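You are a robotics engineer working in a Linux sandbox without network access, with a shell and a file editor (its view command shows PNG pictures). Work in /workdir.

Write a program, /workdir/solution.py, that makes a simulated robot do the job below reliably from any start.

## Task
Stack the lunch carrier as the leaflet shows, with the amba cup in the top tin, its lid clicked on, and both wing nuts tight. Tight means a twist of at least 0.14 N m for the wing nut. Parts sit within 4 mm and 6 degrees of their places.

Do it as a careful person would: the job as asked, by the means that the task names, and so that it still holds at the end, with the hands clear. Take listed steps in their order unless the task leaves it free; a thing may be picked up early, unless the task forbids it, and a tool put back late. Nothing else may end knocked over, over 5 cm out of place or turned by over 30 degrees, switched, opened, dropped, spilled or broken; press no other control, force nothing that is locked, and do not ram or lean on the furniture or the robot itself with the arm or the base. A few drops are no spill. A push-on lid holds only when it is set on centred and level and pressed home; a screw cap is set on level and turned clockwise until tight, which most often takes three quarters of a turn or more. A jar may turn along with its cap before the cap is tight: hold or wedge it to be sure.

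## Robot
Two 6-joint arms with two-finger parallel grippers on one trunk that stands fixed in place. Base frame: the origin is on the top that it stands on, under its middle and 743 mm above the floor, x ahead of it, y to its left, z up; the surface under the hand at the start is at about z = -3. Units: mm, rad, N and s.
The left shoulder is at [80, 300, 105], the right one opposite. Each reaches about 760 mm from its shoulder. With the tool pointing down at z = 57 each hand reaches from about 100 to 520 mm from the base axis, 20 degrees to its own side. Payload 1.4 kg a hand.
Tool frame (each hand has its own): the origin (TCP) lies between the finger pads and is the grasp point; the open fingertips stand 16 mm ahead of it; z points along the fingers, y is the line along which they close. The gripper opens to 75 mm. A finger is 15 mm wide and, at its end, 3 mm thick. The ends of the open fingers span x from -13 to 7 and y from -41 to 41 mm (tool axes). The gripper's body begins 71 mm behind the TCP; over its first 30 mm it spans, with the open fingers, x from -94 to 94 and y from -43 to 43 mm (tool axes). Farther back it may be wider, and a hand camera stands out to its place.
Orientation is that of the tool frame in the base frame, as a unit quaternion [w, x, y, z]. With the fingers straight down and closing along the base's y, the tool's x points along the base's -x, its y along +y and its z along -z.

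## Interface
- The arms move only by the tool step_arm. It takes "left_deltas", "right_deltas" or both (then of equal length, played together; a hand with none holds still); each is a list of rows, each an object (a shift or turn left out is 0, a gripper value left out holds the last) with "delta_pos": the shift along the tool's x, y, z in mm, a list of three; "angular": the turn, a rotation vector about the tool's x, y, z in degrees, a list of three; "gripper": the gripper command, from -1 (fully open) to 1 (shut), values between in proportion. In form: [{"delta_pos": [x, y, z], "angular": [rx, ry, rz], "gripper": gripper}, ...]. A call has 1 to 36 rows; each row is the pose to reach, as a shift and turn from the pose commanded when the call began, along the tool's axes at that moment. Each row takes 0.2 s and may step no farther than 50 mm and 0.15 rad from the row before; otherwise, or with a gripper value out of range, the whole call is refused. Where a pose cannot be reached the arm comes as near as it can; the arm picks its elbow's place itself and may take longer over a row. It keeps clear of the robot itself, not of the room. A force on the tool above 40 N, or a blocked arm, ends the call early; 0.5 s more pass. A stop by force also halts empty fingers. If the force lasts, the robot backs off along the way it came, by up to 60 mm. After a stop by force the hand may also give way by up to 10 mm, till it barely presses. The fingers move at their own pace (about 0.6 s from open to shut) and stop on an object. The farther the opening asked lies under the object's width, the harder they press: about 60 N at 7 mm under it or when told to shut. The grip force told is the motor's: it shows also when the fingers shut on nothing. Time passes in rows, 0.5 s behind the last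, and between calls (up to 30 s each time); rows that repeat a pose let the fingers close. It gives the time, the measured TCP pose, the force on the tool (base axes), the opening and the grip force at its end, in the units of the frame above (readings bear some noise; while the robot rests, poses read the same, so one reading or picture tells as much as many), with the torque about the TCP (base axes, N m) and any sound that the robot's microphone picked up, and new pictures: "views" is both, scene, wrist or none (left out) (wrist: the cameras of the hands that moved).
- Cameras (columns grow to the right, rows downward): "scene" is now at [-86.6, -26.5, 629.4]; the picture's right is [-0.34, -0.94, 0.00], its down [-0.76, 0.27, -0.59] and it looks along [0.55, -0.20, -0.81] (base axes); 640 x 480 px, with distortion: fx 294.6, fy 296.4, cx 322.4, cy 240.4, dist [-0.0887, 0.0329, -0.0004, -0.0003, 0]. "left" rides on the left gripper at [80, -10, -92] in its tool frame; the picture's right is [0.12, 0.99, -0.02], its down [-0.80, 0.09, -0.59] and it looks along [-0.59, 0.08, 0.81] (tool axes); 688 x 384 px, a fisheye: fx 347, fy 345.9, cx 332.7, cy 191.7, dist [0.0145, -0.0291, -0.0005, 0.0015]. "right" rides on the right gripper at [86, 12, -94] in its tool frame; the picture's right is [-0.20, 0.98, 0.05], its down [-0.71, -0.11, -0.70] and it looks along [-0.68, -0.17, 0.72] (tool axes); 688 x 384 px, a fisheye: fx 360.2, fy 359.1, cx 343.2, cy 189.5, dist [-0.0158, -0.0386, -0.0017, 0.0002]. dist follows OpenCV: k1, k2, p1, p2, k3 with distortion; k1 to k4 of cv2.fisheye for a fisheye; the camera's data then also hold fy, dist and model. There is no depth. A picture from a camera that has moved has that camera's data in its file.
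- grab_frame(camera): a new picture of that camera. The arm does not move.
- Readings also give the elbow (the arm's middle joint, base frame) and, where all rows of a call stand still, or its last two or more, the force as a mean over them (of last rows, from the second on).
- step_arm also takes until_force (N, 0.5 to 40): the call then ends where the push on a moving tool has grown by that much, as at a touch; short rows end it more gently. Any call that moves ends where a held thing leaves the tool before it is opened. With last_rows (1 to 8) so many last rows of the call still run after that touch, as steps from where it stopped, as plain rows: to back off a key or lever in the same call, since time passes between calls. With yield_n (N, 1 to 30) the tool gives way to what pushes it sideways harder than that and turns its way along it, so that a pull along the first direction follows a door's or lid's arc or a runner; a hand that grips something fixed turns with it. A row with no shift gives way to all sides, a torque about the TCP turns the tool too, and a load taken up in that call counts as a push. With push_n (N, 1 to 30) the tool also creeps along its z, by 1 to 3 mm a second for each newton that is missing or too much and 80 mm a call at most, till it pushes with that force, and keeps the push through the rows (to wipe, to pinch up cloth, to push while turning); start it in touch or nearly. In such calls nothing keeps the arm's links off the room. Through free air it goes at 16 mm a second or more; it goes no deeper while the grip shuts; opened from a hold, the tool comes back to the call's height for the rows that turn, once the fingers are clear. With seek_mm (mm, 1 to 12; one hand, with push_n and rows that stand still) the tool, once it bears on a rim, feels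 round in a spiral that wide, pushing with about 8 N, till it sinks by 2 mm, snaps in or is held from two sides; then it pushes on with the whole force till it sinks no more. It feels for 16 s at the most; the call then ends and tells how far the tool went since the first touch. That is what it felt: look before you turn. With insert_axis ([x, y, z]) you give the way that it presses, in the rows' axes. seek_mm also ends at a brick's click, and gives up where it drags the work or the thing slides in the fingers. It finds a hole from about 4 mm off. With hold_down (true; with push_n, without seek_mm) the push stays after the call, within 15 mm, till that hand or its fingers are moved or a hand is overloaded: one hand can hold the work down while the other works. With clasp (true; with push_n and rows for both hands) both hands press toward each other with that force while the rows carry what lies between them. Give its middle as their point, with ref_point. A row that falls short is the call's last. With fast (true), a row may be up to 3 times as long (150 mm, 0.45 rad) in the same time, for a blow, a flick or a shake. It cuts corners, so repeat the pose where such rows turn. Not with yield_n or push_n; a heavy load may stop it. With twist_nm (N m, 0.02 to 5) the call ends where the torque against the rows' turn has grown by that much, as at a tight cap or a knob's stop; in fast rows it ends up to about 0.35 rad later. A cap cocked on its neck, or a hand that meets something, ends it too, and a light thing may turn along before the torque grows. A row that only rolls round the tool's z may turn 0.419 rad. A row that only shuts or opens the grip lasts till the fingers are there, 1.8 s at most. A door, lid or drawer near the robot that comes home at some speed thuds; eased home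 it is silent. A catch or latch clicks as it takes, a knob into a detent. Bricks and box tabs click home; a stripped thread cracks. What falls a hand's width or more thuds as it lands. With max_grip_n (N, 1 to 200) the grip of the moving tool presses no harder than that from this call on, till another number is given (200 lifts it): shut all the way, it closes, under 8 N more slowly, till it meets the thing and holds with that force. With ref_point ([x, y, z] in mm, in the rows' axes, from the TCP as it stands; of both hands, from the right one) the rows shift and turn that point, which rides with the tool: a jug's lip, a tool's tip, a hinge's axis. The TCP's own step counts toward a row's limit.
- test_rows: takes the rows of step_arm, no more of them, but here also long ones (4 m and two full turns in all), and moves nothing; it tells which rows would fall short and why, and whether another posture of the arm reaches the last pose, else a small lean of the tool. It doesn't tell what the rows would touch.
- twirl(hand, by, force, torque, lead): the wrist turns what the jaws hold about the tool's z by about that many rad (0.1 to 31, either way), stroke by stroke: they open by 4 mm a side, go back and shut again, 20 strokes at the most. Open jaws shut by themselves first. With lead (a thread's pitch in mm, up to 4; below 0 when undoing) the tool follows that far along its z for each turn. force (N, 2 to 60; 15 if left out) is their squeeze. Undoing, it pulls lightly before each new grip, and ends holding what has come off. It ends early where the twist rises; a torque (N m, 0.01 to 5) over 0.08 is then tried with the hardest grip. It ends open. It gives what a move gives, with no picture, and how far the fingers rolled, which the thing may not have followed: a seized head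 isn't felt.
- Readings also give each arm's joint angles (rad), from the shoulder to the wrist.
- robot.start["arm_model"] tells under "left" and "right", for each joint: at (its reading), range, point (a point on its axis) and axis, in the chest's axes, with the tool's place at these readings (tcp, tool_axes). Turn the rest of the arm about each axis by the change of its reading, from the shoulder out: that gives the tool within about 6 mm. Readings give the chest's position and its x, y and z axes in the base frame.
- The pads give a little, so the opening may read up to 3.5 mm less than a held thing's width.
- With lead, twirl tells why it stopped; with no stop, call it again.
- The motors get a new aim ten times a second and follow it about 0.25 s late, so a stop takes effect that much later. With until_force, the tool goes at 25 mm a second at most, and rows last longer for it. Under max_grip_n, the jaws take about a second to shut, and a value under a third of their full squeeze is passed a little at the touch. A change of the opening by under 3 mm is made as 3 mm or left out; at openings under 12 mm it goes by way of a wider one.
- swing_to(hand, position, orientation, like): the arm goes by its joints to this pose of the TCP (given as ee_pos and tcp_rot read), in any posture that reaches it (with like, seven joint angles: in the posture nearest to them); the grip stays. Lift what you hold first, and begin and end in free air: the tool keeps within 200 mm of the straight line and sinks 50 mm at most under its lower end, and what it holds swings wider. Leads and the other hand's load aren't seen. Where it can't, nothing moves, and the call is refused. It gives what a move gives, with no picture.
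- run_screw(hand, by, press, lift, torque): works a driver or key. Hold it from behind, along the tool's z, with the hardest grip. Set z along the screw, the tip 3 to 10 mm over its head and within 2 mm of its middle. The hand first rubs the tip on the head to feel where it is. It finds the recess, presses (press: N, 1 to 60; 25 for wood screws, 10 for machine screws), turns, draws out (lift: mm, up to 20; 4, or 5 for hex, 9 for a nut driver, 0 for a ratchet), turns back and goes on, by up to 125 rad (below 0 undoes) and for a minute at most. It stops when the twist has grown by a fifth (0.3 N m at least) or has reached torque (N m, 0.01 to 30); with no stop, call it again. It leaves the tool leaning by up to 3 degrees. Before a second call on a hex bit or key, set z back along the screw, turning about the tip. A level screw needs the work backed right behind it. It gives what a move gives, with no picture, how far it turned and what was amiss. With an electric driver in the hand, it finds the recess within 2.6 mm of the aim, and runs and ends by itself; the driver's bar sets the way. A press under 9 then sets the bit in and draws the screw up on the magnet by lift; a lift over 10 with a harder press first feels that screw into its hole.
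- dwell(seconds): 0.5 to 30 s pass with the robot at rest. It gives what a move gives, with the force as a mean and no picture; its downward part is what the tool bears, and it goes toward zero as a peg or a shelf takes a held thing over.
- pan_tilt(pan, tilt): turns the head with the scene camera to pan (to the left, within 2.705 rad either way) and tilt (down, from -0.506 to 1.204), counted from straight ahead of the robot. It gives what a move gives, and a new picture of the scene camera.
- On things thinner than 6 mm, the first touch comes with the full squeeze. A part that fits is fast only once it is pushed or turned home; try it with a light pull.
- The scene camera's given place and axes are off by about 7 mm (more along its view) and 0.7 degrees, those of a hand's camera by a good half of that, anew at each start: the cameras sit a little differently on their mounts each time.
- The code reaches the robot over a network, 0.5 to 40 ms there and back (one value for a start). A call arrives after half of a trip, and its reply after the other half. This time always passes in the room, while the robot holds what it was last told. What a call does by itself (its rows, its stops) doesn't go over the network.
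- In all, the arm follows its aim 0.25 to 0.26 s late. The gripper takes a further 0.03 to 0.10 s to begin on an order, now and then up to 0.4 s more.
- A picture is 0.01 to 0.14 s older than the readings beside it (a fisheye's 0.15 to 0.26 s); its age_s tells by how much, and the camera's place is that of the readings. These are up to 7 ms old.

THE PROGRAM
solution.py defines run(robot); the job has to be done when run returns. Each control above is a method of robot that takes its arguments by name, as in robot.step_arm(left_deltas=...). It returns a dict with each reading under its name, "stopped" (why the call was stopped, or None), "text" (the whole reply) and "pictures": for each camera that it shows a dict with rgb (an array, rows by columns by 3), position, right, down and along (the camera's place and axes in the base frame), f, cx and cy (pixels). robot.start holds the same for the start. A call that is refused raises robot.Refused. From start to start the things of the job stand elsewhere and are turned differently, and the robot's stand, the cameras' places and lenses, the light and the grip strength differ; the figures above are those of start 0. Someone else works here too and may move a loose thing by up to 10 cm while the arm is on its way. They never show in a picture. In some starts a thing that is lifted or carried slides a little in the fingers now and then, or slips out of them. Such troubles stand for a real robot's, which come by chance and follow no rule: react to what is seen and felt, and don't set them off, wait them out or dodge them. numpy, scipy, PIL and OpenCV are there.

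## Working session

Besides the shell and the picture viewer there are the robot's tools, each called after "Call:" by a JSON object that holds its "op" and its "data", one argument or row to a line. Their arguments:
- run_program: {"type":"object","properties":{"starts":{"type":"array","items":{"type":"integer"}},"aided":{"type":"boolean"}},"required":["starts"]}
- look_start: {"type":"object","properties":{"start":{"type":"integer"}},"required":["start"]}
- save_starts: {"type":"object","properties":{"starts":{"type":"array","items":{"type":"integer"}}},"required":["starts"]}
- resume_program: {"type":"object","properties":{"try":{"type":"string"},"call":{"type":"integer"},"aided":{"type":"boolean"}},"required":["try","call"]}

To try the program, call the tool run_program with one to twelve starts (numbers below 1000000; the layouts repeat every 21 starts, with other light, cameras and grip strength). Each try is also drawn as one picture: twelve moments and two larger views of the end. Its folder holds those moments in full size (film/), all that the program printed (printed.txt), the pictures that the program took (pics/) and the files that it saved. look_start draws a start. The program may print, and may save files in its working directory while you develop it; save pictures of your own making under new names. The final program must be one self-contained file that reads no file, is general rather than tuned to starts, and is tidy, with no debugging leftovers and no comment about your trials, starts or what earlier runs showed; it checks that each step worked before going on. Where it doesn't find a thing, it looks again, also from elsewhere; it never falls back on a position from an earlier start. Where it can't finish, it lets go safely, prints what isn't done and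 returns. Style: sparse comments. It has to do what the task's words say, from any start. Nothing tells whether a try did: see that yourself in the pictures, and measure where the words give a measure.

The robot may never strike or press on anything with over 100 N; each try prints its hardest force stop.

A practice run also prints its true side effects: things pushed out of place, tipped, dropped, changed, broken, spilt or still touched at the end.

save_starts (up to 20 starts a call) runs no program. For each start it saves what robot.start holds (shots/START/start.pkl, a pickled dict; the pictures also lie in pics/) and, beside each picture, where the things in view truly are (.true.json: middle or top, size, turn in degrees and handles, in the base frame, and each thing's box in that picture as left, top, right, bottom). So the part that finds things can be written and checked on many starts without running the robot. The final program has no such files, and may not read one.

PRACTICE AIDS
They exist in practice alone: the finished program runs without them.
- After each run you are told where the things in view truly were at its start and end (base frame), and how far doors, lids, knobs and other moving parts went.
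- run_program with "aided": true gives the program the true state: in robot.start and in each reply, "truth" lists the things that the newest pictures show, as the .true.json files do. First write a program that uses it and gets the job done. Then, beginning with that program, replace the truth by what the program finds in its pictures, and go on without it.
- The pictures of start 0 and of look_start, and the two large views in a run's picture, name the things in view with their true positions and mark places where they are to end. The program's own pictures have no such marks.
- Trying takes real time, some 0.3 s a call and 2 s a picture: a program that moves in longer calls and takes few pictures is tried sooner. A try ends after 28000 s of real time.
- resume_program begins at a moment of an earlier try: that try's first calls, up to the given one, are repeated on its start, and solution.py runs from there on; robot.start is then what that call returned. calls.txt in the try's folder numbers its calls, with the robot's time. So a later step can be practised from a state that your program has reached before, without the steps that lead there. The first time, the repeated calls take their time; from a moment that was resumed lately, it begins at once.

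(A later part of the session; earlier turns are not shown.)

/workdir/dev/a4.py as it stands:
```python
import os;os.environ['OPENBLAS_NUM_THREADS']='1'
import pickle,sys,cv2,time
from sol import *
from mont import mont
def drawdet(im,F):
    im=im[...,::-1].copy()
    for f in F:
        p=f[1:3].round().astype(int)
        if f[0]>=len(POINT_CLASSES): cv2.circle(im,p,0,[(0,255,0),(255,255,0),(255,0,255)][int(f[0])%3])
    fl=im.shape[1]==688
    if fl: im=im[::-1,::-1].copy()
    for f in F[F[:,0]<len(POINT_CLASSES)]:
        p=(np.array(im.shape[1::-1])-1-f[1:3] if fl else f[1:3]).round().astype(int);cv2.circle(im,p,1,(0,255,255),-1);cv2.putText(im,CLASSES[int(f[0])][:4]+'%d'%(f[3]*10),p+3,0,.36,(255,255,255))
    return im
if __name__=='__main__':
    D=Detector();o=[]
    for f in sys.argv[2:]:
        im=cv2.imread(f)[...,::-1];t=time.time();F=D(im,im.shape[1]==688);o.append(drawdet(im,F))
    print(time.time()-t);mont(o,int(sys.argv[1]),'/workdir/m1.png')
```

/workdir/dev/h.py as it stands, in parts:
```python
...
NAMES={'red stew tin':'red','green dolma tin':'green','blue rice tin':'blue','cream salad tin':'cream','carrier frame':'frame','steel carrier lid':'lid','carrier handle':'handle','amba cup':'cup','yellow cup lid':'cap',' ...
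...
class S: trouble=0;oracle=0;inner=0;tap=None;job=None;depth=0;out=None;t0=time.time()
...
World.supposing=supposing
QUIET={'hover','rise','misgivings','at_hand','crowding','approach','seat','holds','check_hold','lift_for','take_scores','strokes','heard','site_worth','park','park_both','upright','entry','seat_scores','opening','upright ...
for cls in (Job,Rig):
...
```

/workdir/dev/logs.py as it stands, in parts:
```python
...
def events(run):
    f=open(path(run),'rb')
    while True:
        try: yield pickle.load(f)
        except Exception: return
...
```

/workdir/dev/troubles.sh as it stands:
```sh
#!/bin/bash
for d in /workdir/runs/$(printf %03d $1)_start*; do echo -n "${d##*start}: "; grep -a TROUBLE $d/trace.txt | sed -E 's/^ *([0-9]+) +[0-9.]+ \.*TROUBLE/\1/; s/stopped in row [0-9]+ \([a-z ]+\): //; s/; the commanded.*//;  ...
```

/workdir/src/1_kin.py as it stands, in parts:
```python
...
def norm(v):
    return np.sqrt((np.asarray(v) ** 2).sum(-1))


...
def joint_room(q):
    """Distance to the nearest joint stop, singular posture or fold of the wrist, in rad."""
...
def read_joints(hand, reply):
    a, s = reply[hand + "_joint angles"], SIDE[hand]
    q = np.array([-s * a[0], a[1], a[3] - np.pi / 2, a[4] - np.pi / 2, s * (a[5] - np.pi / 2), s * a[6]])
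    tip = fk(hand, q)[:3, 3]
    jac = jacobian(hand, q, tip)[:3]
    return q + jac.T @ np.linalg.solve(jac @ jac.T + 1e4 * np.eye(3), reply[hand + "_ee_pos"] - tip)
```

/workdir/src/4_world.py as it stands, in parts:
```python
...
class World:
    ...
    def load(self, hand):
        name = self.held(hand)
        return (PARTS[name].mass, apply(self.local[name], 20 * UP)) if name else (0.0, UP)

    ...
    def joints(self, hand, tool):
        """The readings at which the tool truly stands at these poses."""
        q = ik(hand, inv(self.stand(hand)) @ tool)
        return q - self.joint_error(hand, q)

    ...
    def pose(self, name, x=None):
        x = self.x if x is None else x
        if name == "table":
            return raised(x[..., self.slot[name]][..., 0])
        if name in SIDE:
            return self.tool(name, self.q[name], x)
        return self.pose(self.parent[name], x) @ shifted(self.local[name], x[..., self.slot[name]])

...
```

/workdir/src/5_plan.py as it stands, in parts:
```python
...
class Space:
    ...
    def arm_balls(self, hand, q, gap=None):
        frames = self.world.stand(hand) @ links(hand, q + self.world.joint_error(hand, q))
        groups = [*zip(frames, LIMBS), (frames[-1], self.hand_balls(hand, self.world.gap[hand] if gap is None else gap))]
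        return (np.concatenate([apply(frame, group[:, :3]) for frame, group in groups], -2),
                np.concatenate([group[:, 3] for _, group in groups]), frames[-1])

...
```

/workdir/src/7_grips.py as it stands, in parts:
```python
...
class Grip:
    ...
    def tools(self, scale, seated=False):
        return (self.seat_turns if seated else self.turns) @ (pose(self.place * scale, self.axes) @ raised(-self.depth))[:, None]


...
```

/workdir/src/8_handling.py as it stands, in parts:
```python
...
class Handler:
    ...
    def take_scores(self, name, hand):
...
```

Call:
{"op": "run_program", "data": {
  "starts": [105,121,125,109,115,182,187,111,123,107],
  "aided": true
}}

```text
start 105: the program ran to its end; ended at 2284 s after 1746 calls; force stops 0; side effects: none; picture: runs/034_start105/film.png
truly, at the start (base frame, mm): carrier frame middle [389.0, -166.0, 101.0], turned -27.0 degrees; red stew tin middle [453.0, 50.0, 19.0], turned -103.0 degrees; green dolma tin middle [294.0, 18.0, 19.0], turned -83.0 degrees; blue rice tin middle [502.0, 197.0, 19.0], turned 94.0 degrees; cream salad tin middle [173.0, 193.0, 19.0], turned -84.0 degrees; amba cup middle [149.0, -530.0, 10.0], turned -32.0 degrees; steel carrier lid middle [401.0, -368.0, 11.0], turned 169.0 degrees; carrier handle middle [221.0, -268.0, 21.0], turned -104.0 degrees; yellow cup lid middle [210.0, -634.0, 2.0], turned -6.0 degrees; wing nut middle [268.0, -481.0, 3.0], turned 62.0 degrees; wing nut middle [320.0, -497.0, 3.0], turned -64.0 degrees; peg block middle [418.0, -512.0, 18.0], turned -112.0 degrees; lunch carrier leaflet middle [637.0, -207.0, 132.0], turned -85.0 degrees
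truly, at the end (base frame, mm): carrier frame middle [322.0, 22.0, 101.0], turned -90.0 degrees; red stew tin middle [322.0, 21.0, 24.0], turned -90.0 degrees; green dolma tin middle [322.0, 23.0, 64.0], turned -90.0 degrees; blue rice tin middle [323.0, 22.0, 103.0], turned 91.0 degrees; cream salad tin middle [322.0, 22.0, 143.0], turned -90.0 degrees; steel carrier lid middle [321.0, 22.0, 173.0], turned 155.0 degrees; carrier handle middle [322.0, 22.0, 211.0], turned -90.0 degrees; wing nut middle [323.0, 86.0, 202.0], turned 19.0 degrees; peg block middle [418.0, -512.0, 18.0], turned -112.0 degrees
survey30 fr93 re172 gr244 bl310 cr382 cu433 ca505 li552 ha630 nu748 nu1213 se1266 se1740 calls 1746 cpu 271 real 5177

start 121: the program ran to its end; ended at 2154 s after 1617 calls; force stops 0; side effects: none; picture: runs/034_start121/film.png
truly, at the start (base frame, mm): carrier frame middle [279.0, 265.0, 101.0], turned -167.0 degrees; red stew tin middle [334.0, 451.0, 18.0], turned -116.0 degrees; green dolma tin middle [53.0, 602.0, 18.0], turned 12.0 degrees; blue rice tin middle [140.0, 23.0, 18.0], turned 110.0 degrees; cream salad tin middle [154.0, 450.0, 18.0], turned -165.0 degrees; amba cup middle [223.0, -170.0, 9.0], turned -100.0 degrees; steel carrier lid middle [387.0, 56.0, 11.0], turned 62.0 degrees; carrier handle middle [378.0, 623.0, 21.0], turned -154.0 degrees; yellow cup lid middle [273.0, -62.0, 1.0], turned -159.0 degrees; wing nut middle [500.0, -219.0, 2.0], turned -180.0 degrees; wing nut middle [401.0, -211.0, 2.0], turned 58.0 degrees; lunch carrier leaflet middle [582.0, 332.0, 119.0], turned -82.0 degrees; peg block middle [488.0, -68.0, 7.0], turned -128.0 degrees
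truly, at the end (base frame, mm): carrier frame middle [338.0, 40.0, 101.0], turned 92.0 degrees; red stew tin middle [338.0, 39.0, 24.0], turned 93.0 degrees; green dolma tin middle [338.0, 39.0, 64.0], turned -87.0 degrees; blue rice tin middle [338.0, 39.0, 103.0], turned 93.0 degrees; cream salad tin middle [337.0, 40.0, 143.0], turned 93.0 degrees; steel carrier lid middle [337.0, 41.0, 174.0], turned 40.0 degrees; carrier handle middle [338.0, 39.0, 212.0], turned 93.0 degrees; wing nut middle [335.0, 104.0, 203.0], turned -56.0 degrees; red candle middle [311.0, -802.0, 56.0], turned -82.0 degrees; myrtle sprig middle [462.0, -795.0, 94.0], turned -82.0 degrees; lunch carrier leaflet middle [582.0, 332.0, 119.0], turned -82.0 degrees; red candle middle [320.0, -862.0, 56.0], turned -82.0 degrees
survey30 fr96! re189! gr272 bl339 cr409 cu454 ca527 li567 ha625 nu691 nu1117 se1184 se1611 calls 1617 cpu 249 real 4789

start 125: the program ran to its end; ended at 478 s after 387 calls; force stops 0; side effects: none; picture: runs/034_start125/film.png
truly, at the start (base frame, mm): carrier frame middle [297.0, 29.0, 103.0], turned -166.0 degrees; red stew tin middle [174.0, -153.0, 21.0], turned -90.0 degrees; green dolma tin middle [263.0, 227.0, 21.0], turned -123.0 degrees; blue rice tin middle [455.0, -236.0, 21.0], turned -138.0 degrees; cream salad tin middle [497.0, 347.0, 21.0], turned 8.0 degrees; amba cup middle [176.0, -343.0, 12.0], turned 80.0 degrees; steel carrier lid middle [458.0, 149.0, 13.0], turned 57.0 degrees; carrier handle middle [223.0, 397.0, 23.0], turned 27.0 degrees; yellow cup lid middle [550.0, -351.0, 3.0], turned -74.0 degrees; wing nut middle [301.0, -312.0, 5.0], turned 34.0 degrees; wing nut middle [405.0, -95.0, 5.0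], turned 82.0 degrees; peg block middle [442.0, -371.0, 20.0], turned -103.0 degrees; lunch carrier leaflet middle [656.0, -24.0, 121.0], turned -89.0 degrees
truly, at the end (base frame, mm): carrier frame middle [311.0, 21.0, 103.0], turned -85.0 degrees; red stew tin middle [311.0, 20.0, 26.0], turned -85.0 degrees; green dolma tin middle [311.0, 20.0, 66.0], turned 94.0 degrees; blue rice tin middle [311.0, 21.0, 105.0], turned -86.0 degrees; cream salad tin middle [310.0, 20.0, 145.0], turned -85.0 degrees; amba cup middle [176.0, -343.0, 12.0], turned 80.0 degrees; steel carrier lid middle [458.0, 149.0, 13.0], turned 57.0 degrees; yellow cup lid middle [550.0, -351.0, 3.0], turned -74.0 degrees; wing nut middle [301.0, -312.0, 5.0], turned 34.0 degrees; wing nut middle [405.0, -95.0, 5.0], turned 82.0 degrees; peg block middle [442.0, -371.0, 20.0], turned -103.0 degrees
survey30 fr59 re133 gr209! bl287 cr341   File "/workdir/dev/sol.py", line 1502, in take
  File "/workdir/dev/h.py", line 56, in g
  File "/workdir/dev/sol.py", line 1332, in pick
sol.NoWay: the arm would meet the robot
calls 387 cpu 75 real 738

start 109: the program ran to its end; ended at 34 s after 22 calls; force stops 0; side effects: none; picture: runs/034_start109/film.png
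truly, at the start (base frame, mm): carrier frame middle [243.0, 218.0, 98.0], turned -26.0 degrees; red stew tin middle [672.0, 532.0, 14.0], turned -119.0 degrees; green dolma tin middle [520.0, 343.0, 14.0], turned 128.0 degrees; blue rice tin middle [170.0, -13.0, 14.0], turned -148.0 degrees; cream salad tin middle [413.0, -9.0, 14.0], turned -107.0 degrees; amba cup middle [87.0, -165.0, 5.0], turned -62.0 degrees; steel carrier lid middle [401.0, 709.0, 6.0], turned 1.0 degrees; carrier handle middle [337.0, 514.0, 16.0], turned 99.0 degrees; yellow cup lid middle [284.0, -120.0, -4.0], turned -102.0 degrees; wing nut middle [334.0, -278.0, -2.0], turned 161.0 degrees; wing nut middle [255.0, -240.0, -2.0], turned 175.0 degrees; peg block middle [449.0, -218.0, 13.0], turned -151.0 degrees; lunch carrier leaflet middle [668.0, 152.0, 131.0], turned -108.0 degrees
truly, at the end (base frame, mm): carrier frame middle [243.0, 218.0, 98.0], turned -26.0 degrees; red stew tin middle [672.0, 532.0, 14.0], turned -119.0 degrees; green dolma tin middle [520.0, 343.0, 14.0], turned 128.0 degrees; blue rice tin middle [170.0, -13.0, 14.0], turned -148.0 degrees; cream salad tin middle [413.0, -9.0, 14.0], turned -107.0 degrees; amba cup middle [87.0, -165.0, 5.0], turned -62.0 degrees; steel carrier lid middle [401.0, 709.0, 6.0], turned 1.0 degrees; carrier handle middle [337.0, 514.0, 16.0], turned 99.0 degrees; yellow cup lid middle [284.0, -120.0, -4.0], turned -102.0 degrees; wing nut middle [334.0, -278.0, -2.0], turned 161.0 degrees; wing nut middle [255.0, -240.0, -2.0], turned 175.0 degrees; myrtle sprig middle [134.0, -801.0, 101.0], turned -104.0 degrees; peg block middle [449.0, -218.0, 13.0], turned -151.0 degrees; red candle middle [-12.0, -767.0, 47.0],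 turned -104.0 degrees; myrtle sprig middle [113.0, -884.0, 101.0], turned -104.0 degrees
FileNotFoundError: [Errno 2] No such file or directory: 'pics/024_scene.png'
calls 22 cpu 4 real 43

start 115: the program ran to its end; ended at 2010 s after 1559 calls; force stops 0; side effects: none; picture: runs/034_start115/film.png
truly, at the start (base frame, mm): carrier frame middle [248.0, 143.0, 104.0], turned 61.0 degrees; red stew tin middle [203.0, 373.0, 21.0], turned -82.0 degrees; green dolma tin middle [379.0, 405.0, 21.0], turned -101.0 degrees; blue rice tin middle [396.0, -18.0, 21.0], turned 130.0 degrees; cream salad tin middle [123.0, -59.0, 21.0], turned -87.0 degrees; amba cup middle [295.0, -200.0, 12.0], turned 105.0 degrees; steel carrier lid middle [30.0, 512.0, 13.0], turned -2.0 degrees; carrier handle middle [311.0, 597.0, 23.0], turned -57.0 degrees; yellow cup lid middle [378.0, -329.0, 3.0], turned -159.0 degrees; wing nut middle [300.0, -261.0, 5.0], turned -38.0 degrees; wing nut middle [425.0, -118.0, 5.0], turned -176.0 degrees; peg block middle [429.0, -181.0, 9.0], turned -37.0 degrees; lunch carrier leaflet middle [572.0, 226.0, 142.0], turned -89.0 degrees
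truly, at the end (base frame, mm): carrier frame middle [268.0, 57.0, 104.0], turned 84.0 degrees; red stew tin middle [268.0, 57.0, 26.0], turned 85.0 degrees; green dolma tin middle [269.0, 57.0, 67.0], turned -96.0 degrees; blue rice tin middle [269.0, 56.0, 107.0], turned 84.0 degrees; cream salad tin middle [269.0, 56.0, 147.0], turned -96.0 degrees; steel carrier lid middle [270.0, 56.0, 177.0], turned 172.0 degrees; carrier handle middle [269.0, 58.0, 216.0], turned -96.0 degrees; wing nut middle [261.0, -7.0, 207.0], turned 108.0 degrees; wing nut middle [275.0, 122.0, 207.0], turned 25.0 degrees; myrtle sprig middle [345.0, -852.0, 107.0], turned -87.0 degrees; peg block middle [429.0, -181.0, 9.0], turned -37.0 degrees; red candle middle [196.0, -861.0, 54.0], turned -87.0 degrees; lunch carrier leaflet middle [572.0, 226.0, 142.0], turned -89.0 degrees
survey32 fr67! re140 gr224! bl289 cr353 cu391 ca462 li505 ha555 nu804! nu1152 se1216 se1553 calls 1559 cpu 259 real 4563

start 182: the program ran to its end; ended at 169 s after 106 calls; force stops 0; side effects: tiffin frame is still touched; picture: runs/034_start182/film.png
truly, at the start (base frame, mm): carrier frame middle [257.0, 142.0, 103.0], turned 9.0 degrees; red stew tin middle [197.0, -30.0, 20.0], turned -162.0 degrees; green dolma tin middle [238.0, 342.0, 20.0], turned 136.0 degrees; blue rice tin middle [461.0, 62.0, 20.0], turned 152.0 degrees; cream salad tin middle [633.0, 530.0, 20.0], turned 62.0 degrees; amba cup middle [449.0, -54.0, 11.0], turned -116.0 degrees; steel carrier lid middle [511.0, 259.0, 13.0], turned -88.0 degrees; carrier handle middle [392.0, 617.0, 23.0], turned 13.0 degrees; yellow cup lid middle [269.0, -151.0, 3.0], turned -19.0 degrees; wing nut middle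 [284.0, -315.0, 5.0], turned -125.0 degrees; wing nut middle [273.0, -172.0, 14.0], turned -78.0 degrees; peg block middle [348.0, -266.0, 9.0], turned -45.0 degrees; lunch carrier leaflet middle [680.0, 66.0, 135.0], turned -98.0 degrees
truly, at the end (base frame, mm): carrier frame middle [367.0, 175.0, 145.0], turned 0.0 degrees; red stew tin middle [197.0, -30.0, 20.0], turned -162.0 degrees; green dolma tin middle [238.0, 342.0, 20.0], turned 136.0 degrees; blue rice tin middle [461.0, 62.0, 20.0], turned 152.0 degrees; cream salad tin middle [633.0, 530.0, 20.0], turned 62.0 degrees; amba cup middle [449.0, -54.0, 11.0], turned -116.0 degrees; steel carrier lid middle [511.0, 259.0, 13.0], turned -88.0 degrees; yellow cup lid middle [269.0, -151.0, 3.0], turned -19.0 degrees; wing nut middle [284.0, -315.0, 5.0], turned -125.0 degrees; wing nut middle [273.0, -172.0, 14.0], turned -78.0 degrees; lunch carrier leaflet middle [680.0, 66.0, 135.0], turned -98.0 degrees; peg block middle [348.0, -266.0, 9.0], turned -45.0 degrees; myrtle sprig middle [185.0, -878.0, 103.0], turned -101.0 degrees
survey30   File "/workdir/dev/sol.py", line 1515, in put_aside
  File "/workdir/dev/h.py", line 56, in g
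  File "/workdir/dev/sol.py", line 1400, in set_down
sol.Trouble: the frame does not come down on the table
calls 106 cpu 21 real 253

start 187: the program ran to its end; ended at 2132 s after 1585 calls; force stops 0; side effects: none; picture: runs/034_start187/film.png
truly, at the start (base frame, mm): carrier frame middle [485.0, 141.0, 107.0], turned 145.0 degrees; red stew tin middle [372.0, 427.0, 22.0], turned -159.0 degrees; green dolma tin middle [209.0, 230.0, 22.0], turned -43.0 degrees; blue rice tin middle [617.0, 641.0, 22.0], turned 82.0 degrees; cream salad tin middle [145.0, -94.0, 22.0], turned -85.0 degrees; amba cup middle [578.0, -166.0, 13.0], turned 13.0 degrees; steel carrier lid middle [545.0, 391.0, 14.0], turned 78.0 degrees; carrier handle middle [455.0, -51.0, 25.0], turned 5.0 degrees; yellow cup lid middle [155.0, 93.0, 4.0], turned 42.0 degrees; wing nut middle [158.0, 81.0, 15.0], turned 60.0 degrees; wing nut middle [330.0, -279.0, 6.0], turned 89.0 degrees; peg block middle [479.0, -221.0, 10.0], turned -78.0 degrees
truly, at the end (base frame, mm): carrier frame middle [303.0, 33.0, 107.0], turned 87.0 degrees; red stew tin middle [304.0, 34.0, 28.0], turned 87.0 degrees; green dolma tin middle [304.0, 33.0, 69.0], turned -93.0 degrees; blue rice tin middle [304.0, 33.0, 110.0], turned -93.0 degrees; cream salad tin middle [303.0, 34.0, 152.0], turned -93.0 degrees; steel carrier lid middle [304.0, 35.0, 183.0], turned 70.0 degrees; carrier handle middle [304.0, 34.0, 222.0], turned 87.0 degrees; wing nut middle [307.0, 100.0, 212.0], turned 100.0 degrees; wing nut middle [300.0, -33.0, 212.0], turned -174.0 degrees; myrtle sprig middle [241.0, -843.0, 102.0], turned -99.0 degrees; red candle middle [94.0, -814.0, 56.0],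 turned -99.0 degrees; peg block middle [479.0, -221.0, 10.0], turned -78.0 degrees; myrtle sprig middle [229.0, -921.0, 102.0], turned -99.0 degrees
survey107 second nut fr140 re205 gr274 bl335 cr384 cu421 ca529 li576 ha626 nu757!! nu1132 se1196 se1579 calls 1585 cpu 222 real 4244

start 111: the program ran to its end; ended at 2725 s after 2098 calls; force stops 0; side effects: tiffin pegs was pushed out of place; picture: runs/034_start111/film.png
truly, at the start (base frame, mm): carrier frame middle [284.0, 301.0, 94.0], turned 162.0 degrees; red stew tin middle [419.0, 96.0, 12.0], turned -89.0 degrees; green dolma tin middle [183.0, 516.0, 12.0], turned -126.0 degrees; blue rice tin middle [421.0, 759.0, 12.0], turned -166.0 degrees; cream salad tin middle [408.0, 503.0, 12.0], turned -103.0 degrees; amba cup middle [101.0, -155.0, 3.0], turned 60.0 degrees; steel carrier lid middle [169.0, 713.0, 5.0], turned 174.0 degrees; carrier handle middle [145.0, 65.0, 14.0], turned 166.0 degrees; yellow cup lid middle [289.0, -226.0, -5.0], turned -63.0 degrees; wing nut middle [356.0, -45.0, -3.0], turned -118.0 degrees; wing nut middle [422.0, -182.0, -3.0], turned 79.0 degrees; lunch carrier leaflet middle [630.0, 357.0, 120.0], turned -88.0 degrees; peg block middle [474.0, -73.0, 11.0], turned -63.0 degrees
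truly, at the end (base frame, mm): carrier frame middle [315.0, -6.0, 94.0], turned 92.0 degrees; red stew tin middle [315.0, -6.0, 18.0], turned -87.0 degrees; green dolma tin middle [315.0, -6.0, 57.0], turned 92.0 degrees; blue rice tin middle [316.0, -6.0, 97.0], turned 93.0 degrees; cream salad tin middle [315.0, -6.0, 136.0], turned 92.0 degrees; steel carrier lid middle [313.0, -7.0, 166.0], turned -66.0 degrees; carrier handle middle [315.0, -7.0, 204.0], turned 92.0 degrees; wing nut middle [313.0, 58.0, 195.0], turned 4.0 degrees; wing nut middle [318.0, -69.0, 195.0], turned 52.0 degrees; myrtle sprig middle [321.0, -746.0, 98.0], turned -91.0 degrees; red candle middle [171.0, -742.0, 48.0], turned -91.0 degrees; myrtle sprig middle [319.0, -830.0, 98.0], turned -91.0 degrees; red candle middle [170.0, -799.0, 48.0], turned -91.0 degrees; candle block middle [319.0, -830.0, 16.0], turned -91.0 degrees; candle block middle [169.0, -828.0, 6.0], turned -91.0 degrees; lunch carrier leaflet middle [630.0, 357.0, 120.0], turned -88.0 degrees
survey32 fr66 re138 gr204 bl302! cr362 cu447!! ca525 li571 ha631 nu963! nu1453 se1604 se2092 calls 2098 cpu 334 real 6117

start 123: the program ran to its end; ended at 1718 s after 1206 calls; force stops 0; side effects: none; picture: runs/034_start123/film.png
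truly, at the start (base frame, mm): carrier frame middle [379.0, -228.0, 112.0], turned -107.0 degrees; red stew tin middle [441.0, 173.0, 23.0], turned -149.0 degrees; green dolma tin middle [415.0, -15.0, 23.0], turned -32.0 degrees; blue rice tin middle [131.0, 121.0, 23.0], turned 107.0 degrees; cream salad tin middle [192.0, -61.0, 23.0], turned 132.0 degrees; amba cup middle [154.0, -652.0, 13.0], turned -72.0 degrees; steel carrier lid middle [203.0, -498.0, 15.0], turned 169.0 degrees; carrier handle middle [414.0, -480.0, 26.0], turned 104.0 degrees; yellow cup lid middle [298.0, -619.0, 4.0], turned 39.0 degrees; wing nut middle [544.0, -589.0, 6.0], turned -69.0 degrees; wing nut middle [505.0, -666.0, 6.0], turned 79.0 degrees; peg block middle [425.0, -653.0, 22.0], turned -106.0 degrees
truly, at the end (base frame, mm): carrier frame middle [269.0, 64.0, 112.0], turned -84.0 degrees; red stew tin middle [269.0, 64.0, 29.0], turned 96.0 degrees; green dolma tin middle [270.0, 64.0, 72.0], turned -83.0 degrees; blue rice tin middle [269.0, 64.0, 115.0], turned 97.0 degrees; cream salad tin middle [270.0, 64.0, 158.0], turned 97.0 degrees; steel carrier lid middle [271.0, 64.0, 191.0], turned -1.0 degrees; carrier handle middle [269.0, 64.0, 232.0], turned 96.0 degrees; wing nut middle [276.0, -5.0, 222.0], turned 167.0 degrees; peg block middle [425.0, -653.0, 22.0], turned -106.0 degrees; lunch carrier leaflet middle [636.0, -199.0, 132.0], turned -84.0 degrees
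survey30 fr61 re163 gr240 bl302 cr421!! cu468 ca531 li579 ha632 nu688 nu1044   File "/workdir/dev/sol.py", line 1434, in shift
  File "/workdir/dev/h.py", line 56, in g
  File "/workdir/dev/sol.py", line 1341, in pick
sol.Lost: the second nut is not to be seen
calls 1206 cpu 259 real 3050

start 107: the program ran to its end; ended at 2188 s after 1661 calls; force stops 0; side effects: none; picture: runs/034_start107/film.png
truly, at the start (base frame, mm): carrier frame middle [363.0, 53.0, 94.0], turned 138.0 degrees; red stew tin middle [666.0, 464.0, 13.0], turned -147.0 degrees; green dolma tin middle [371.0, 286.0, 13.0], turned 178.0 degrees; blue rice tin middle [353.0, -160.0, 13.0], turned -134.0 degrees; cream salad tin middle [543.0, 234.0, 13.0], turned -139.0 degrees; amba cup middle [263.0, 115.0, 4.0], turned -59.0 degrees; steel carrier lid middle [233.0, -93.0, 6.0], turned -77.0 degrees; carrier handle middle [411.0, 455.0, 16.0], turned -135.0 degrees; yellow cup lid middle [192.0, 51.0, -4.0], turned 117.0 degrees; wing nut middle [48.0, -71.0, -2.0], turned 77.0 degrees; wing nut middle [196.0, -190.0, -2.0], turned -59.0 degrees; peg block middle [281.0, -349.0, 2.0], turned -127.0 degrees; lunch carrier leaflet middle [579.0, -110.0, 127.0], turned -120.0 degrees
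truly, at the end (base frame, mm): carrier frame middle [359.0, 30.0, 94.0], turned 84.0 degrees; red stew tin middle [359.0, 31.0, 19.0], turned 85.0 degrees; green dolma tin middle [359.0, 30.0, 58.0], turned 85.0 degrees; blue rice tin middle [359.0, 30.0, 96.0], turned -95.0 degrees; cream salad tin middle [359.0, 31.0, 135.0], turned 85.0 degrees; steel carrier lid middle [359.0, 30.0, 165.0], turned -64.0 degrees; carrier handle middle [359.0, 30.0, 202.0], turned -95.0 degrees; wing nut middle [365.0, 93.0, 193.0], turned 62.0 degrees; wing nut middle [353.0, -32.0, 193.0], turned -180.0 degrees; peg block middle [281.0, -349.0, 2.0], turned -127.0 degrees
survey31 fr63 re203! gr273 bl335 cr432 cu475 ca576 li659!! ha710 nu789 nu1199 se1259 se1655 calls 1661 cpu 256 real 4648
```

```bash
cd /workdir/dev; cat janitor.sh; cat /tmp/data/label3[23].log | tail -14; tail -1 ../train_e.log; cat st.sh brief.sh tr.sh; ./troubles.sh 34 | cut -c1-170
```

```text
#!/bin/bash
while true; do find /workdir/runs/*/pics -type f -mmin +1 -delete 2>/dev/null; free -m | awk '/Mem/{print strftime("%H:%M"),$7}' >> /tmp/data/mem.log; sleep 60; done
032.87 737 kept 446 bad 26
032.86 862 kept 550 bad 18
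032.89 632 kept 372 bad 8
032.91 700 kept 416 bad 2
032.101 686 kept 410 bad 2
033.113 63 kept 53 bad 2
033.119 61 kept 46 bad 2
033.124 62 kept 23 bad 37
033.134 84 kept 63 bad 4
033.140 62 kept 49 bad 1
033.145 64 kept 38 bad 23
033.155 64 kept 52 bad 3
033.161 61 kept 47 bad 1
033.166 61 kept 23 bad 37
0.39 step 23385 heat 0.591 curve 0.326 pt 2.04 cv 0.88
#!/bin/bash
# st.sh run from to : compact trace with errors
W=400 /workdir/dev/tr.sh "$@" | grep -av "every row is\|reaches\|let_go\|persist\|-> True\|-> fn\|CHECKP" | sed -E 's/(see [a-z]+).*\|/\1/; s/ \[[0-9. ]* 0 0 0 ?\]$//; s/^([0-9]+)\.*/\1 /; s/ learn=True//; s/(nudge [a-z]+ \[[^]]*\]).*/\1/; s/ left/ L/; s/ right/ R/' | cut -c1-${W:-90} | tr '\n' ';'; echo
#!/bin/bash
W=${W:-110} /workdir/dev/tr.sh "$@" | grep -av "every row is\|reaches\|let_go\|persist\|locate\|slide\|nudge\|gaze\|\.see \|sweep\|best_turn\|-> [TAf]\|free_places\|CHECKP\|close_in\|withdraw\|face \|\.jaws\|/-\?137 rest" | sed -E 's/^([0-9]+) ?\.*/\1 /; s/ A\([0-9, ]*\)//g; s/ fn//; s/ \{\}//' | tr '\n' ';'; echo
#!/bin/bash
# tr.sh run[.start] [from call] [to call]
d=$(ls -d /workdir/runs/* | tail -1); r=${1%%.*}; s=${1#*.}; [ "$s" = "$1" ] && s='*'; [ -n "$1" ] && [ "$1" != - ] && d=$(ls -d {/workdir/runs,/tmp/data/fake}/$(printf %03d $r)_start$s 2>/dev/null | head -1)
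awk -v a=${2:-0} -v b=${3:-99999} '$1>=a && $1<=b' $d/trace.txt | sed -E 's/^ *([0-9]+) +[0-9.]+ /\1/; s/\[ +/[/g; s/([0-9]\.?) +/\1 /g; s/([0-9])\. /\1 /g; s/\.\]/]/g' | cut -c1-${W:-170}
105: 33 no free way for right arm;
107: 89 held thing left tool;581 lid is not to be seen;607 held thing left tool;
109: 
111: 230 held thing left tool;376 left arm fell short;393 left arm fell short;400 arm would meet robot;856 nut does not go on;
115: 61 frame is not to be seen;157 fingers missed green;419 no free way for left arm;419 no place to look from;577 no place to look from;578 no place to look from;579 no
121: 90 frame is not to be seen;100 red is not to be seen;460 no free way for left arm;
123: 323 held thing left tool;349 held thing left tool;492 no place to look from;1051 second nut is not to be seen;1090 second nut is not to be seen;1121 second nut is no
125: 138 green is not to be seen;228 no place to look from;344 arm would meet robot;351 arm would meet robot;357 arm would meet robot;363 arm would meet robot;369 arm wou
182: 57 frame does not come down on table;64 frame does not come down on table;71 frame does not come down on table;78 frame does not come down on table;85 frame does not
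187: 65 no place to look from;107 second nut is nowhere to be seen;647 held thing left tool;693 fingers missed nut;
```

```bash
cd /workdir/dev; sed -i 's/-mmin +1/-mmin +4/' janitor.sh; pkill -f '[j]anitor.sh'; (nohup ./janitor.sh >/dev/null 2>&1 &); W=110 ./st.sh 34.182 30 66
```

```text
30 JUMP second nut [284.7 -315.6];30 see R ;30 steps;30  -> <generator object Job.steps at 0x7fbb806;30 locate frame None;30 face [259.4 143.7 -4.1];30 gaze 0.186 1.01;31 see scene frame[2.1 1.5 -2.8 0.4];31 place_frame;31 site_gap red A(270, 4, 4);31  -> A(270,);31 site_gap blue A(270, 4, 4);31  -> A(270,);31 site_gap cup A(270, 4, 4);31  -> A(270,);31 site_gap cap A(270, 4, 4);31  -> A(270,);31 site_gap nut A(270, 4, 4);31  -> A(270,);31 site_gap second nut A(270, 4, 4);31  -> A(270,);31 site_gap block A(270, 4, 4);31  -> A(270,);31 site_gap green A(270, 4, 4);31  -> A(270,);31 site_gap cream A(270, 4, 4);31  -> A(270,);31 site_gap lid A(270, 4, 4);31  -> A(270,);31 site_gap handle A(270, 4, 4);31  -> A(270,);31 free_places frame [289.7 71.9] 150;31  -> A(150, 4, 4);31 shift frame A(163, 4, 4) A(163,);31 pick frame L T[62 3 125]/105;31 travel R T[250 -480 230]/137 rest=1;33 travel L T[304 192 143]/114 39.3;34 face [320.1 156.9 121 ];34 gaze 0.338 0.86;35 see scene frame[1.6 1.6 -2.8 0.9];36 see L frame[1.6 2.5 -2.4 0.7];36 slide L T[312 176 132]/115;37 face [319.6 158.3 121.2];37 gaze 0.315 0.884;38 see scene frame[1.5 2.4 -2.5 1 ];39 see L frame[1.2 2.5 -2.5 0.9];39 slide L T[315 166 126]/115;40 face [319.1 158.6 121.1];40 gaze 0.32 0.881;41 see scene frame[1.3 2.4 -2.5 0.9];42 see L frame[1.2 2.5 -2.6 0.8];42 close_in L fn (left);42 slide L T[319 158 121]/115 5;44 see L frame[1.1 2.5 -2.6 0.7];44 nudge L [0.1 -1.9 -0.1 -0 -0 -0 ];46 see L frame[1 2.5 -2.7 0.7];46 jaws L 0 max_grip_n=200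;47  -> 5;48 see L frame[0.9 3.3 -2.8 0.6];48 withdraw L [0 0 1] 40;48 slide L T[320 159 161]/115;50 see L frame[3.5 -0.7 34.6 1 ];50 set_down frame L T[314 60 -4]/89;50 best_turn frame L T[314 60 -4]/89 A(2, 4, 4) (0,25);50  -> T[0 0 0]/0;50 travel L T[312 123 146]/-164;52 see L frame[7.8 7.3 34.5 1.8];52 slide L T[312 123 130]/-164 mm=10;54 see L frame[8.8 8.2 32 2.5];54 slide L T[313 124 118]/-164 mm=4;56 see L frame[12.3 9.1 28.7 3 ];56 withdraw L [0 0 1];56 slide L T[326 129 197]/-156;57 TROUBLE the frame does not come down on the table;57 recover;57 put_aside frame L;57 free_places frame [347.8 72.1] 300;57  -> A(300, 4, 4);57 set_down frame L T[313 143 -4]/81;57 best_turn frame L T[313 143 -4]/81 A(2, 4, 4) (0,25);57  -> T[0 0 0]/0;57 travel L T[323 207 144]/-171;59 see L frame[17.2 7.9 27.5 3.8];59 slide L T[323 207 129]/-171 mm=10;61 see L frame[18.4 8.6 27.2 3.7];61 slide L T[323 207 116]/-171 mm=4;63 see L frame[19.3 8.1 26 4.9];63 withdraw L [0 0 1];63 slide L T[338 202 195]/-159;64 TROUBLE the frame does not come down on the table;64 recover;64 put_aside frame L;64 free_places frame [342.4 137.1] 300;64  -> A(300, 4, 4);64 set_down frame L T[337 171 -4]/-2;64 best_turn frame L T[337 171 -4]/-2 A(2, 4, 4) (0,25);64  -> T[0 0 0]/0;64 travel L T[402 166 141]/105;66 see L frame[5.4 -16.6 25.7 4.6];66 slide L T[402 167 127]/105 mm=10;
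```

```bash
cd /workdir/dev; W=130 ./st.sh 34.125 341 352; ./tr.sh 34.125 344 344 | tail -3 | cut -c1-400; grep -a "test_rows" ../runs/034_start125/trace.txt | tail -2 | cut -c1-400; ./brief.sh 34.111 362 447
```

```text
341 see R frame[-2.5 -2.2 -1.6 0.1] cream[-2.2 -2.3 -1.2 0.4];341 sits cream;341 DONE fitting the cream [([310.0, 20.0, 145.0], -85.0, 0)] [([311.0, 21.0, 103.0], -85.0, 0)];341 locate cup None;341 face [175.1 -344.6 -2 ];341 gaze -0.924 0.979;342 see scene frame[-2.5 -2.5 -1.6 0.1] cup[-0.9 -1.7 -1.4 0 ];342 stack cup;342 take cup {};342 pick cup R T[-5 1 29]/164;342 travel L T[250 480 230]/-137 rest=1;344  -> False;344 TROUBLE the arm would meet the robot;344 recover;344 travel R T[250 -480 230]/137 rest=1;345 sweep;345 gaze -1.15 0.95;346 see scene frame[-2.3 -2.6 -1.6 0 ] cup[-0.8 -1.7 -1.4 0 ];346 gaze -0.4 0.95;347 see scene frame[-2.2 -2.7 -1.5 0 ] cup[-0.9 -1.6 -1.4 0 ];347 gaze 0.4 0.95;348 see scene frame[-2.2 -2.9 -1.5 -0 ] cup[-0.9 -1.5 -1.4 0 ];348 gaze 1.15 0.95;349 see scene frame[-2.2 -2.8 -1.5 -0 ] cup[-1 -1.5 -1.4 0 ];349 locate cup the arm would meet the robot;349 face [175 -344.4 -2 ];349 gaze -0.94 0.887;350 see scene frame[-2.2 -2.8 -1.5 -0.1] cup[-1 -1.5 -1.4 0 ];350 stack cup;350 take cup {};350 pick cup R T[4 -2 29]/-29;351  -> False;351 TROUBLE the arm would meet the robot;351 recover;351 sweep;351 gaze -1.15 0.95;352 see scene frame[-2.2 -2.8 -1.5 -0.1] cup[-1 -1.5 -1.4 0 ];352 gaze -0.4 0.95;
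344.recover
344..let_go
344..travel right T[250 -480 230]/137 rest=1
 381  467.8 .....! test_rows  right hand would fall short: row 1 (row 1: the arm would meet the robot's body; short by 50.0 mm and 0.209 rad; no clear posture reaches the last pose from here; it does with the tool turned by [0.052, 0.227, -0.105] rad about the base axes)
 387  477.3 .....! test_rows  right hand would fall short: row 1 (row 1: the arm would meet the robot's body; short by 46.0 mm and 0.297 rad; no clear posture reaches the last pose from here; it does with the tool turned by [0.105, 0.209, 0.122] rad about the base axes)
362 sits cream;362 DONE fitting the cream [([296.0, 6.0, 136.0], 94.0, 0)] [([297.0, 7.0, 94.0], 94.0, 0)];363 stack cup;363 take cup;363 pick cup left T[4 2 29]/29;365 travel left T[115 -137 60]/49 57.3;374 ! step_arm  left hand out of reach, approached as far as the arm can: row 1 (row 1: the arm would mee;374 anchor left;375 anchor right;376 TROUBLE the left arm fell short;376 recover;382 stack cup;382 take cup;382 pick cup left T[2 4 29]/59;383 travel left T[103 -132 61]/84 57.3;391 ! step_arm  left hand out of reach, approached as far as the arm can: row 2 (row 2: the arm would mee;391 anchor left;392 anchor right;393 TROUBLE the left arm fell short;393 recover;399 stack cup;399 take cup;399 pick cup left T[4 -0 29]/0;400 ! test_rows  left hand would fall short: row 1 (row 1: joint 4 at its end (1 is at the shoulder); shor;400  -> False;400 TROUBLE the arm would meet the robot;400 recover;405 stack cup;405 take cup;405 pick cup left T[4 2 29]/29;406 travel left T[113 -135 61]/56 57.3;421  -> 38.6;424  -> left;425 insert cup left;425 present cup left;425 travel left T[293 14 205]/124;428 study cup left;428 watch left [296 8.2 136.8] (0.8,1.2) ();428 go_and_see right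 [296 8.2 136.8] 150 (0.8,1.2) ([76.3 -90.1 -83.8]);428 travel right T[218 -134 287]/-36 75;432 engage cup left 2.8;432 align cup left;438 entered cup left;440 entered cup left;442 release cup left cream;444  -> 53.5;447 sits cup;447 DONE fitting the cup [([296.0, 8.0, 134.0], 124.0, 0)] [([297.0, 7.0, 94.0], 94.0, 0)];
```

```bash
cd /workdir/dev; sed -i "s/QUIET={'hover',/QUIET={'site_gap','hover',/" h.py; ./tr.sh 34.182 47 56 | grep -a "see\|JUMP"; python3 view.py 034.182 2 m 48 50 52 56
```

```text
48....see left frame:1.6 blue:2.0 cup:0.5 lid:0.9 secon:2.4 block:0.6 | frame[0.9 3.3 -2.8 0.6]
50....see left frame:1.7 blue:1.6 | frame[3.5 -0.7 34.6 1 ]
52....see left frame:1.7 green:0.4 cream:1.3 handl:1.8 | frame[7.8 7.3 34.5 1.8]
54....see left frame:1.8 cream:1.6 handl:1.5 | frame[8.8 8.2 32 2.5]
56....see left frame:1.9 cream:1.7 handl:1.7 | frame[12.3 9.1 28.7 3 ]
```

View /workdir/m1.png

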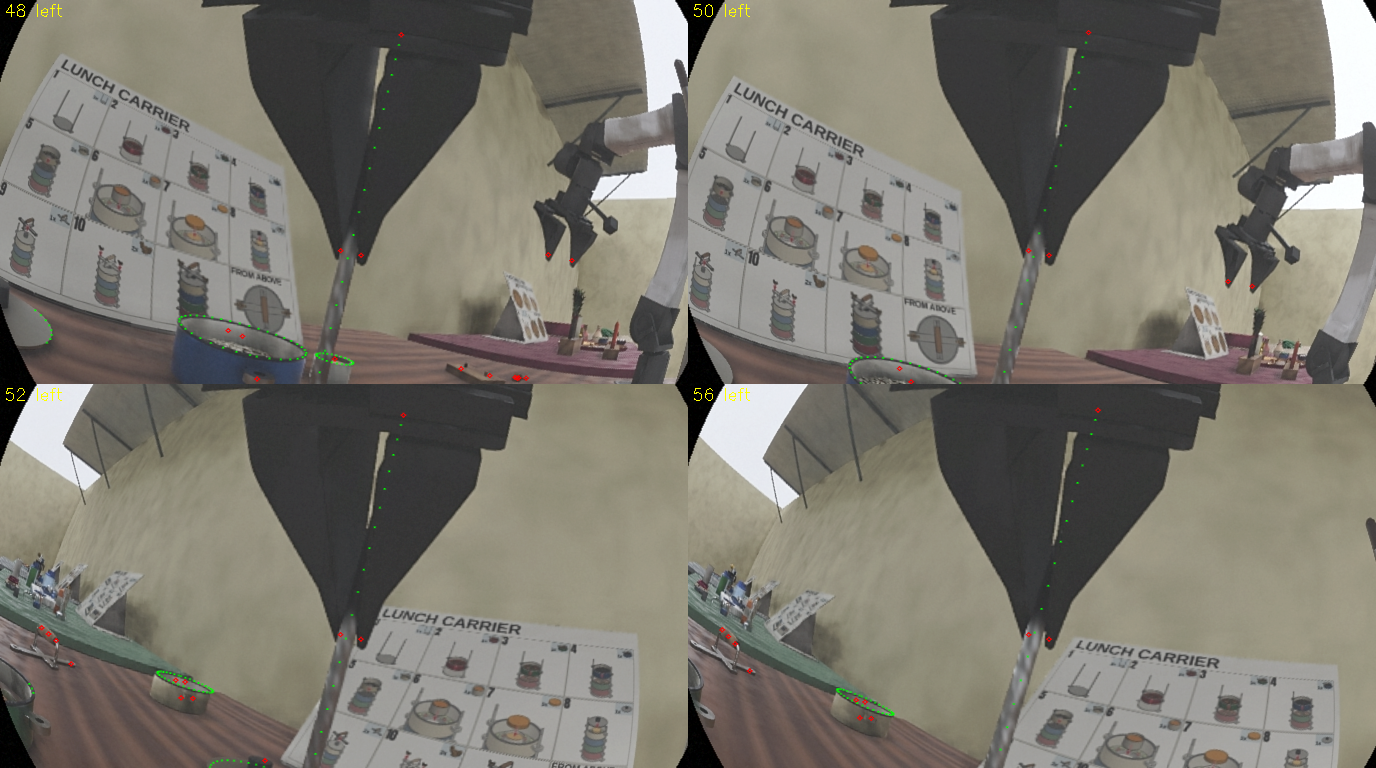

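```bash
cd /workdir/dev; python3 - <<'EOF'
from logs import *
n=-1
for e in events('034.182'):
    if e[0]=='call':
        n+=1;r=e[3]
        if 46<=n<=58: print(n,e[1],np.round(r['left_ee_pos']),np.round(r['left_contact_force']),r['left_finger_gap'],[(t['centre'],t['tilt'],t['foot_top_z']) for t in r.get('truth') or [] if t['name']=='carrier frame'])
    elif e[0]=='see' and 46<=n<=58: print('   belief hand',e[2]['poses']['left'][:3,3].round(),'frame',e[2]['poses']['frame'][:3,3].round(),e[2]['poses']['frame'][:3,2].round(2).tolist(),round(e[2]['table'],1))
    if n>58: break
EOF
```

```text
Traceback (most recent call last):
  File "<stdin>", line 6, in <module>
KeyError: 'left_ee_pos'
```

```bash
cd /workdir/dev; ls hf.py 2>/dev/null; cat > hf.py <<'EOF'
"""hf.py RUN hand part from to : readings, belief and truth"""
from logs import *
from h import NAMES
run,hand,part,a,b=sys.argv[1:6];a,b=int(a),int(b);n=-1
for e in events(run):
    if e[0]=='call':
        n+=1;r=e[3]
        if a<=n<=b and hand+'_ee_pos' in r and e[1]!='pan_tilt': print(n,np.round(r[hand+'_ee_pos']),'F',np.round(r[hand+'_contact_force']),r[hand+'_finger_gap'])
    elif e[0]=='see' and a<=n<=b and part in e[2]['poses']:
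        P=e[2]['poses'];print(n,'  hand',P[hand][:3,3].round(),part,P[part][:3,3].round(),P[part][:3,2].round(2).tolist(),'true',[(t['centre'],t['yaw'],t['tilt'],t['foot_top_z']) for t in r.get('truth') or [] if NAMES.get(t['name'])==part.split()[-1]])
    if n>b: break
EOF
python3 hf.py 034.182 left frame 46 58
```

```text
46   hand [319. 159. 121.] frame [258. 145.  -4.] [-0.0, 0.0, 1.0] true [([257.0, 142.0, 103.0], 9.0, 0, [-1.0, 208.0])]
47 [316. 151. 133.] F [-1.  1. -1.] 5.0
48   hand [320. 159. 121.] frame [258. 144.  -4.] [-0.01, -0.0, 1.0] true [([257.0, 141.0, 103.0], 9.0, 0, [-1.0, 208.0])]
49 [312. 149. 176.] F [-1.  0. -6.] 5.0
50   hand [316. 156. 164.] frame [255. 141.  39.] [-0.0, 0.01, 1.0] true [([251.0, 143.0, 109.0], 9.0, 1, [3.0, 215.0])]
51 [306. 106. 167.] F [-1. -3.  3.] 5.0
52   hand [312. 120. 158.] frame [318.  56.  34.] [-0.03, 0.0, 1.0] true [([307.0, 49.0, 104.0], 89.0, 1, [-2.0, 209.0])]
53 [312. 111. 167.] F [-3. -2.  8.] 5.0
54   hand [317. 124. 158.] frame [328.  60.  35.] [-0.07, 0.0, 1.0] true [([312.0, 52.0, 107.0], 89.0, 4, [-3.0, 217.0])]
55 [321. 115. 166.] F [-4. -0. 11.] 5.0
56   hand [326. 129. 157.] frame [346.  67.  34.] [-0.13, -0.02, 0.99] true [([320.0, 56.0, 109.0], 91.0, 7, [-6.0, 224.0])]
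57 [321. 120. 205.] F [ 0.  1. -5.] 5.0
58 [319. 195. 172.] F [-0. -3.  4.] 5.0
```

```bash
cd /workdir/dev; cat e9.py | cut -c1-220; python3 - <<'EOF'
import pickle
P=pickle.load(open('/tmp/data/probe.pkl','rb'));print(type(P),len(P),P[0])
EOF
grep -ah "! test_rows\|pick cup" ../runs/034_start125/trace.txt | grep -av "every row" | cut -c1-260 | sed 's/right hand would fall short: row 1 (row 1: //; s/no clear posture reaches the last pose from here//'; grep -ah "! step_arm" ../runs/034_start111/trace.txt | grep -a reach | cut -c1-420
```

```text
from h import *
@guarded
def run(robot):
    job=begin(robot);w=job.world;rig=job.rig;rng=np.random.default_rng(1);out=[]
    for hd in SIDE: rig.anchor(hd)
    rig.park_both();hand='right'
    rig.travel(hand,pose((280,-120,250),aim(0.7,0.6)))
    N=60000
    T=pose(rng.uniform((20,-260,10),(220,150,160),(N,3)),aim(rng.uniform(-3.2,3.2,N),rng.uniform(0,1.3,N),rng.uniform(-3.2,3.2,N)))
    q=ik(hand,T);ok=joint_room(q)>.1;T,q=T[ok][:3000],q[ok][:3000]
    P,R,_=job.space.arm_balls(hand,q);bar=np.linspace((0,0,105),(60,-220,105),12)
    d=(norm(P[:,3:,None]-bar).min(-1)-R[3:]).min(-1);c=np.concatenate([job.space.clearance(hand,a) for a in np.array_split(q,20)])
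    for i in np.nonzero((d<75)&(c>-25))[0][:450]:
        s=step_between(pose(),inv(rig.command[hand])@T[i])
        r=robot.test_rows(right_deltas=[{"delta_pos":s[:3].tolist(),"angular":np.degrees(s[3:]).tolist()}]);out.append((T[i],r['text']))
    pickle.dump(out,open('/tmp/data/probe.pkl','wb'));print(len(out),sum('body' in t for _,t in out))
<class 'list'> 450 (array([[-6.51248163e-01, -7.53039096e-01,  9.38506775e-02,
         1.22364325e+02],
       [-4.64868747e-01,  4.93633150e-01,  7.34998886e-01,
         1.29690115e+02],
       [-5.99810702e-01,  4.35038427e-01, -6.71542023e-01,
         3.16239419e+01],
       [ 0.00000000e+00,  0.00000000e+00,  0.00000000e+00,
         1.00000000e+00]]), "right hand would fall short: row 1 (row 1: the arm would meet the robot's body; short by 22.0 mm and 0.035 rad; no clear posture reaches the last pose from here; it does with the tool turned by [-0.262, 0.0, -0.035] rad about the base axes)")
 342  402.4 ...pick cup right T[-5.  1. 29.]/164
 344  407.3 .....! test_rows  the arm would meet the robot's body; short by 61.0 mm and 0.401 rad; ; it does with the tool turned by [0.052, 0.227, -0.105] rad about the
 350  420.4 ...pick cup right T[ 4. -2. 29.]/-29
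 351  420.4 .....! test_rows  the arm would meet the robot's body; short by 46.0 mm and 0.314 rad; ; it does with the tool turned by [0.105, 0.209, 0.122] rad about the 
 356  429.9 ...pick cup right T[-5.  1. 29.]/164
 357  429.9 .....! test_rows  the arm would meet the robot's body; short by 50.0 mm and 0.209 rad; ; it does with the tool turned by [0.052, 0.227, -0.105] rad about the
 362  439.3 ...pick cup right T[ 4. -2. 29.]/-29
 363  439.3 .....! test_rows  the arm would meet the robot's body; short by 46.0 mm and 0.314 rad; ; it does with the tool turned by [0.105, 0.209, 0.122] rad about the 
 368  448.8 ...pick cup right T[-5.  1. 29.]/164
 369  448.8 .....! test_rows  the arm would meet the robot's body; short by 50.0 mm and 0.209 rad; ; it does with the tool turned by [0.052, 0.227, -0.105] rad about the
 374  458.3 ...pick cup right T[ 4. -2. 29.]/-29
 375  458.3 .....! test_rows  the arm would meet the robot's body; short by 46.0 mm and 0.297 rad; ; it does with the tool turned by [0.105, 0.209, 0.122] rad about the 
 380  467.8 ...pick cup right T[-5.  1. 29.]/164
 381  467.8 .....! test_rows  the arm would meet the robot's body; short by 50.0 mm and 0.209 rad; ; it does with the tool turned by [0.052, 0.227, -0.105] rad about the
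 386  477.3 ...pick cup right T[ 4. -2. 29.]/-29
 387  477.3 .....! test_rows  the arm would meet the robot's body; short by 46.0 mm and 0.297 rad; ; it does with the tool turned by [0.105, 0.209, 0.122] rad about the 
 374  433.5 ......! step_arm  left hand out of reach, approached as far as the arm can: row 1 (row 1: the arm would meet the robot's body; short by 27.0 mm and 0.07 rad)
 391  468.8 ......! step_arm  left hand out of reach, approached as far as the arm can: row 2 (row 2: the arm would meet the robot's body; short by 4.0 mm and 0.0 rad)
```

```bash
cd /workdir/dev; python3 - <<'EOF'
from replay import *
np.set_printoptions(precision=2)
def show(job,hand,q):
    P,R,_=job.space.arm_balls(hand,q,57);D=norm(P[3:,None]-TRUNK[:,:3])-R[3:,None]-TRUNK[:,3];i,j=np.unravel_index(D.argmin(),D.shape)
    U=norm(P[5:,None]-P[:5])-R[5:,None]-R[:5];U[:7]=99;a,b=np.unravel_index(U.argmin(),U.shape)
    print(hand,q,'room %.2f'%joint_room(q),'trunk %.0f'%D.min(),i+3,P[i+3].round(),TRUNK[j],'upper %.0f'%U.min(),a+5,b,len(P))
job=pickle.load(open('/tmp/data/ckpt/034.125_341.pkl','rb'));S.tap=types.SimpleNamespace(n=0,t=0,truth=[],dump=lambda *a:None);S.out=open(os.devnull,'w');w=job.world;job.failed=[]
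for hand in SIDE:
    sc=job.take_scores('cup',hand);T=w.pose('cup')@GRIPS['cup'].tools(w.scale);print(hand,(sc>0).sum(),sc.max())
    for t in T[sc>0][:6]: show(job,hand,w.joints(hand,t))
n=-1
for e in events('034.111'):
    if e[0]=='call':
        n+=1
        if n in(374,391): show(job,'left',read_joints('left',e[3]))
    if n>391: break
EOF
```

```text
left 0 -979.8058294847874
right 46 31.6
right [-0.65 -0.48  1.01 -0.55  0.02 -0.86] room 0.26 trunk 11 67 [ 135. -350.   88.] [  60. -300.  105.   66.] upper 57 75 0 99
right [-0.6  -0.43  0.98 -0.57  0.02 -0.65] room 0.30 trunk 19 67 [ 137. -360.   88.] [  60. -300.  105.   66.] upper 60 98 0 99
right [-0.54 -0.4   0.97 -0.58  0.02 -0.45] room 0.34 trunk 12 98 [ 149. -254.  130.] [  60. -300.  105.   66.] upper 37 98 0 99
right [-0.07 -0.45  1.   -0.56  0.03  0.91] room 0.28 trunk 11 98 [  94. -394.  130.] [  60. -300.  105.   66.] upper 32 98 0 99
right [-0.02 -0.5   1.02 -0.53  0.03  1.13] room 0.23 trunk 6 38 [ 143. -320.   88.] [  60. -300.  105.   66.] upper 55 98 0 99
right [ 0.01 -0.56  1.04 -0.5   0.03  1.35] room 0.18 trunk 4 38 [ 137. -329.   88.] [  60. -300.  105.   66.] upper 53 89 0 99
left [-1.46  0.59 -0.1  -0.82 -0.31 -0.74] room 0.50 trunk 10 18 [ 106. -186.   14.] [  75. -225.   -5.   40.] upper 99 5 0 99
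left [-1.48  0.54 -0.02 -0.96 -0.12 -0.17] room 0.54 trunk 16 47 [  55. -172.   19.] [  45. -225.   -5.   40.] upper 99 5 0 99
```

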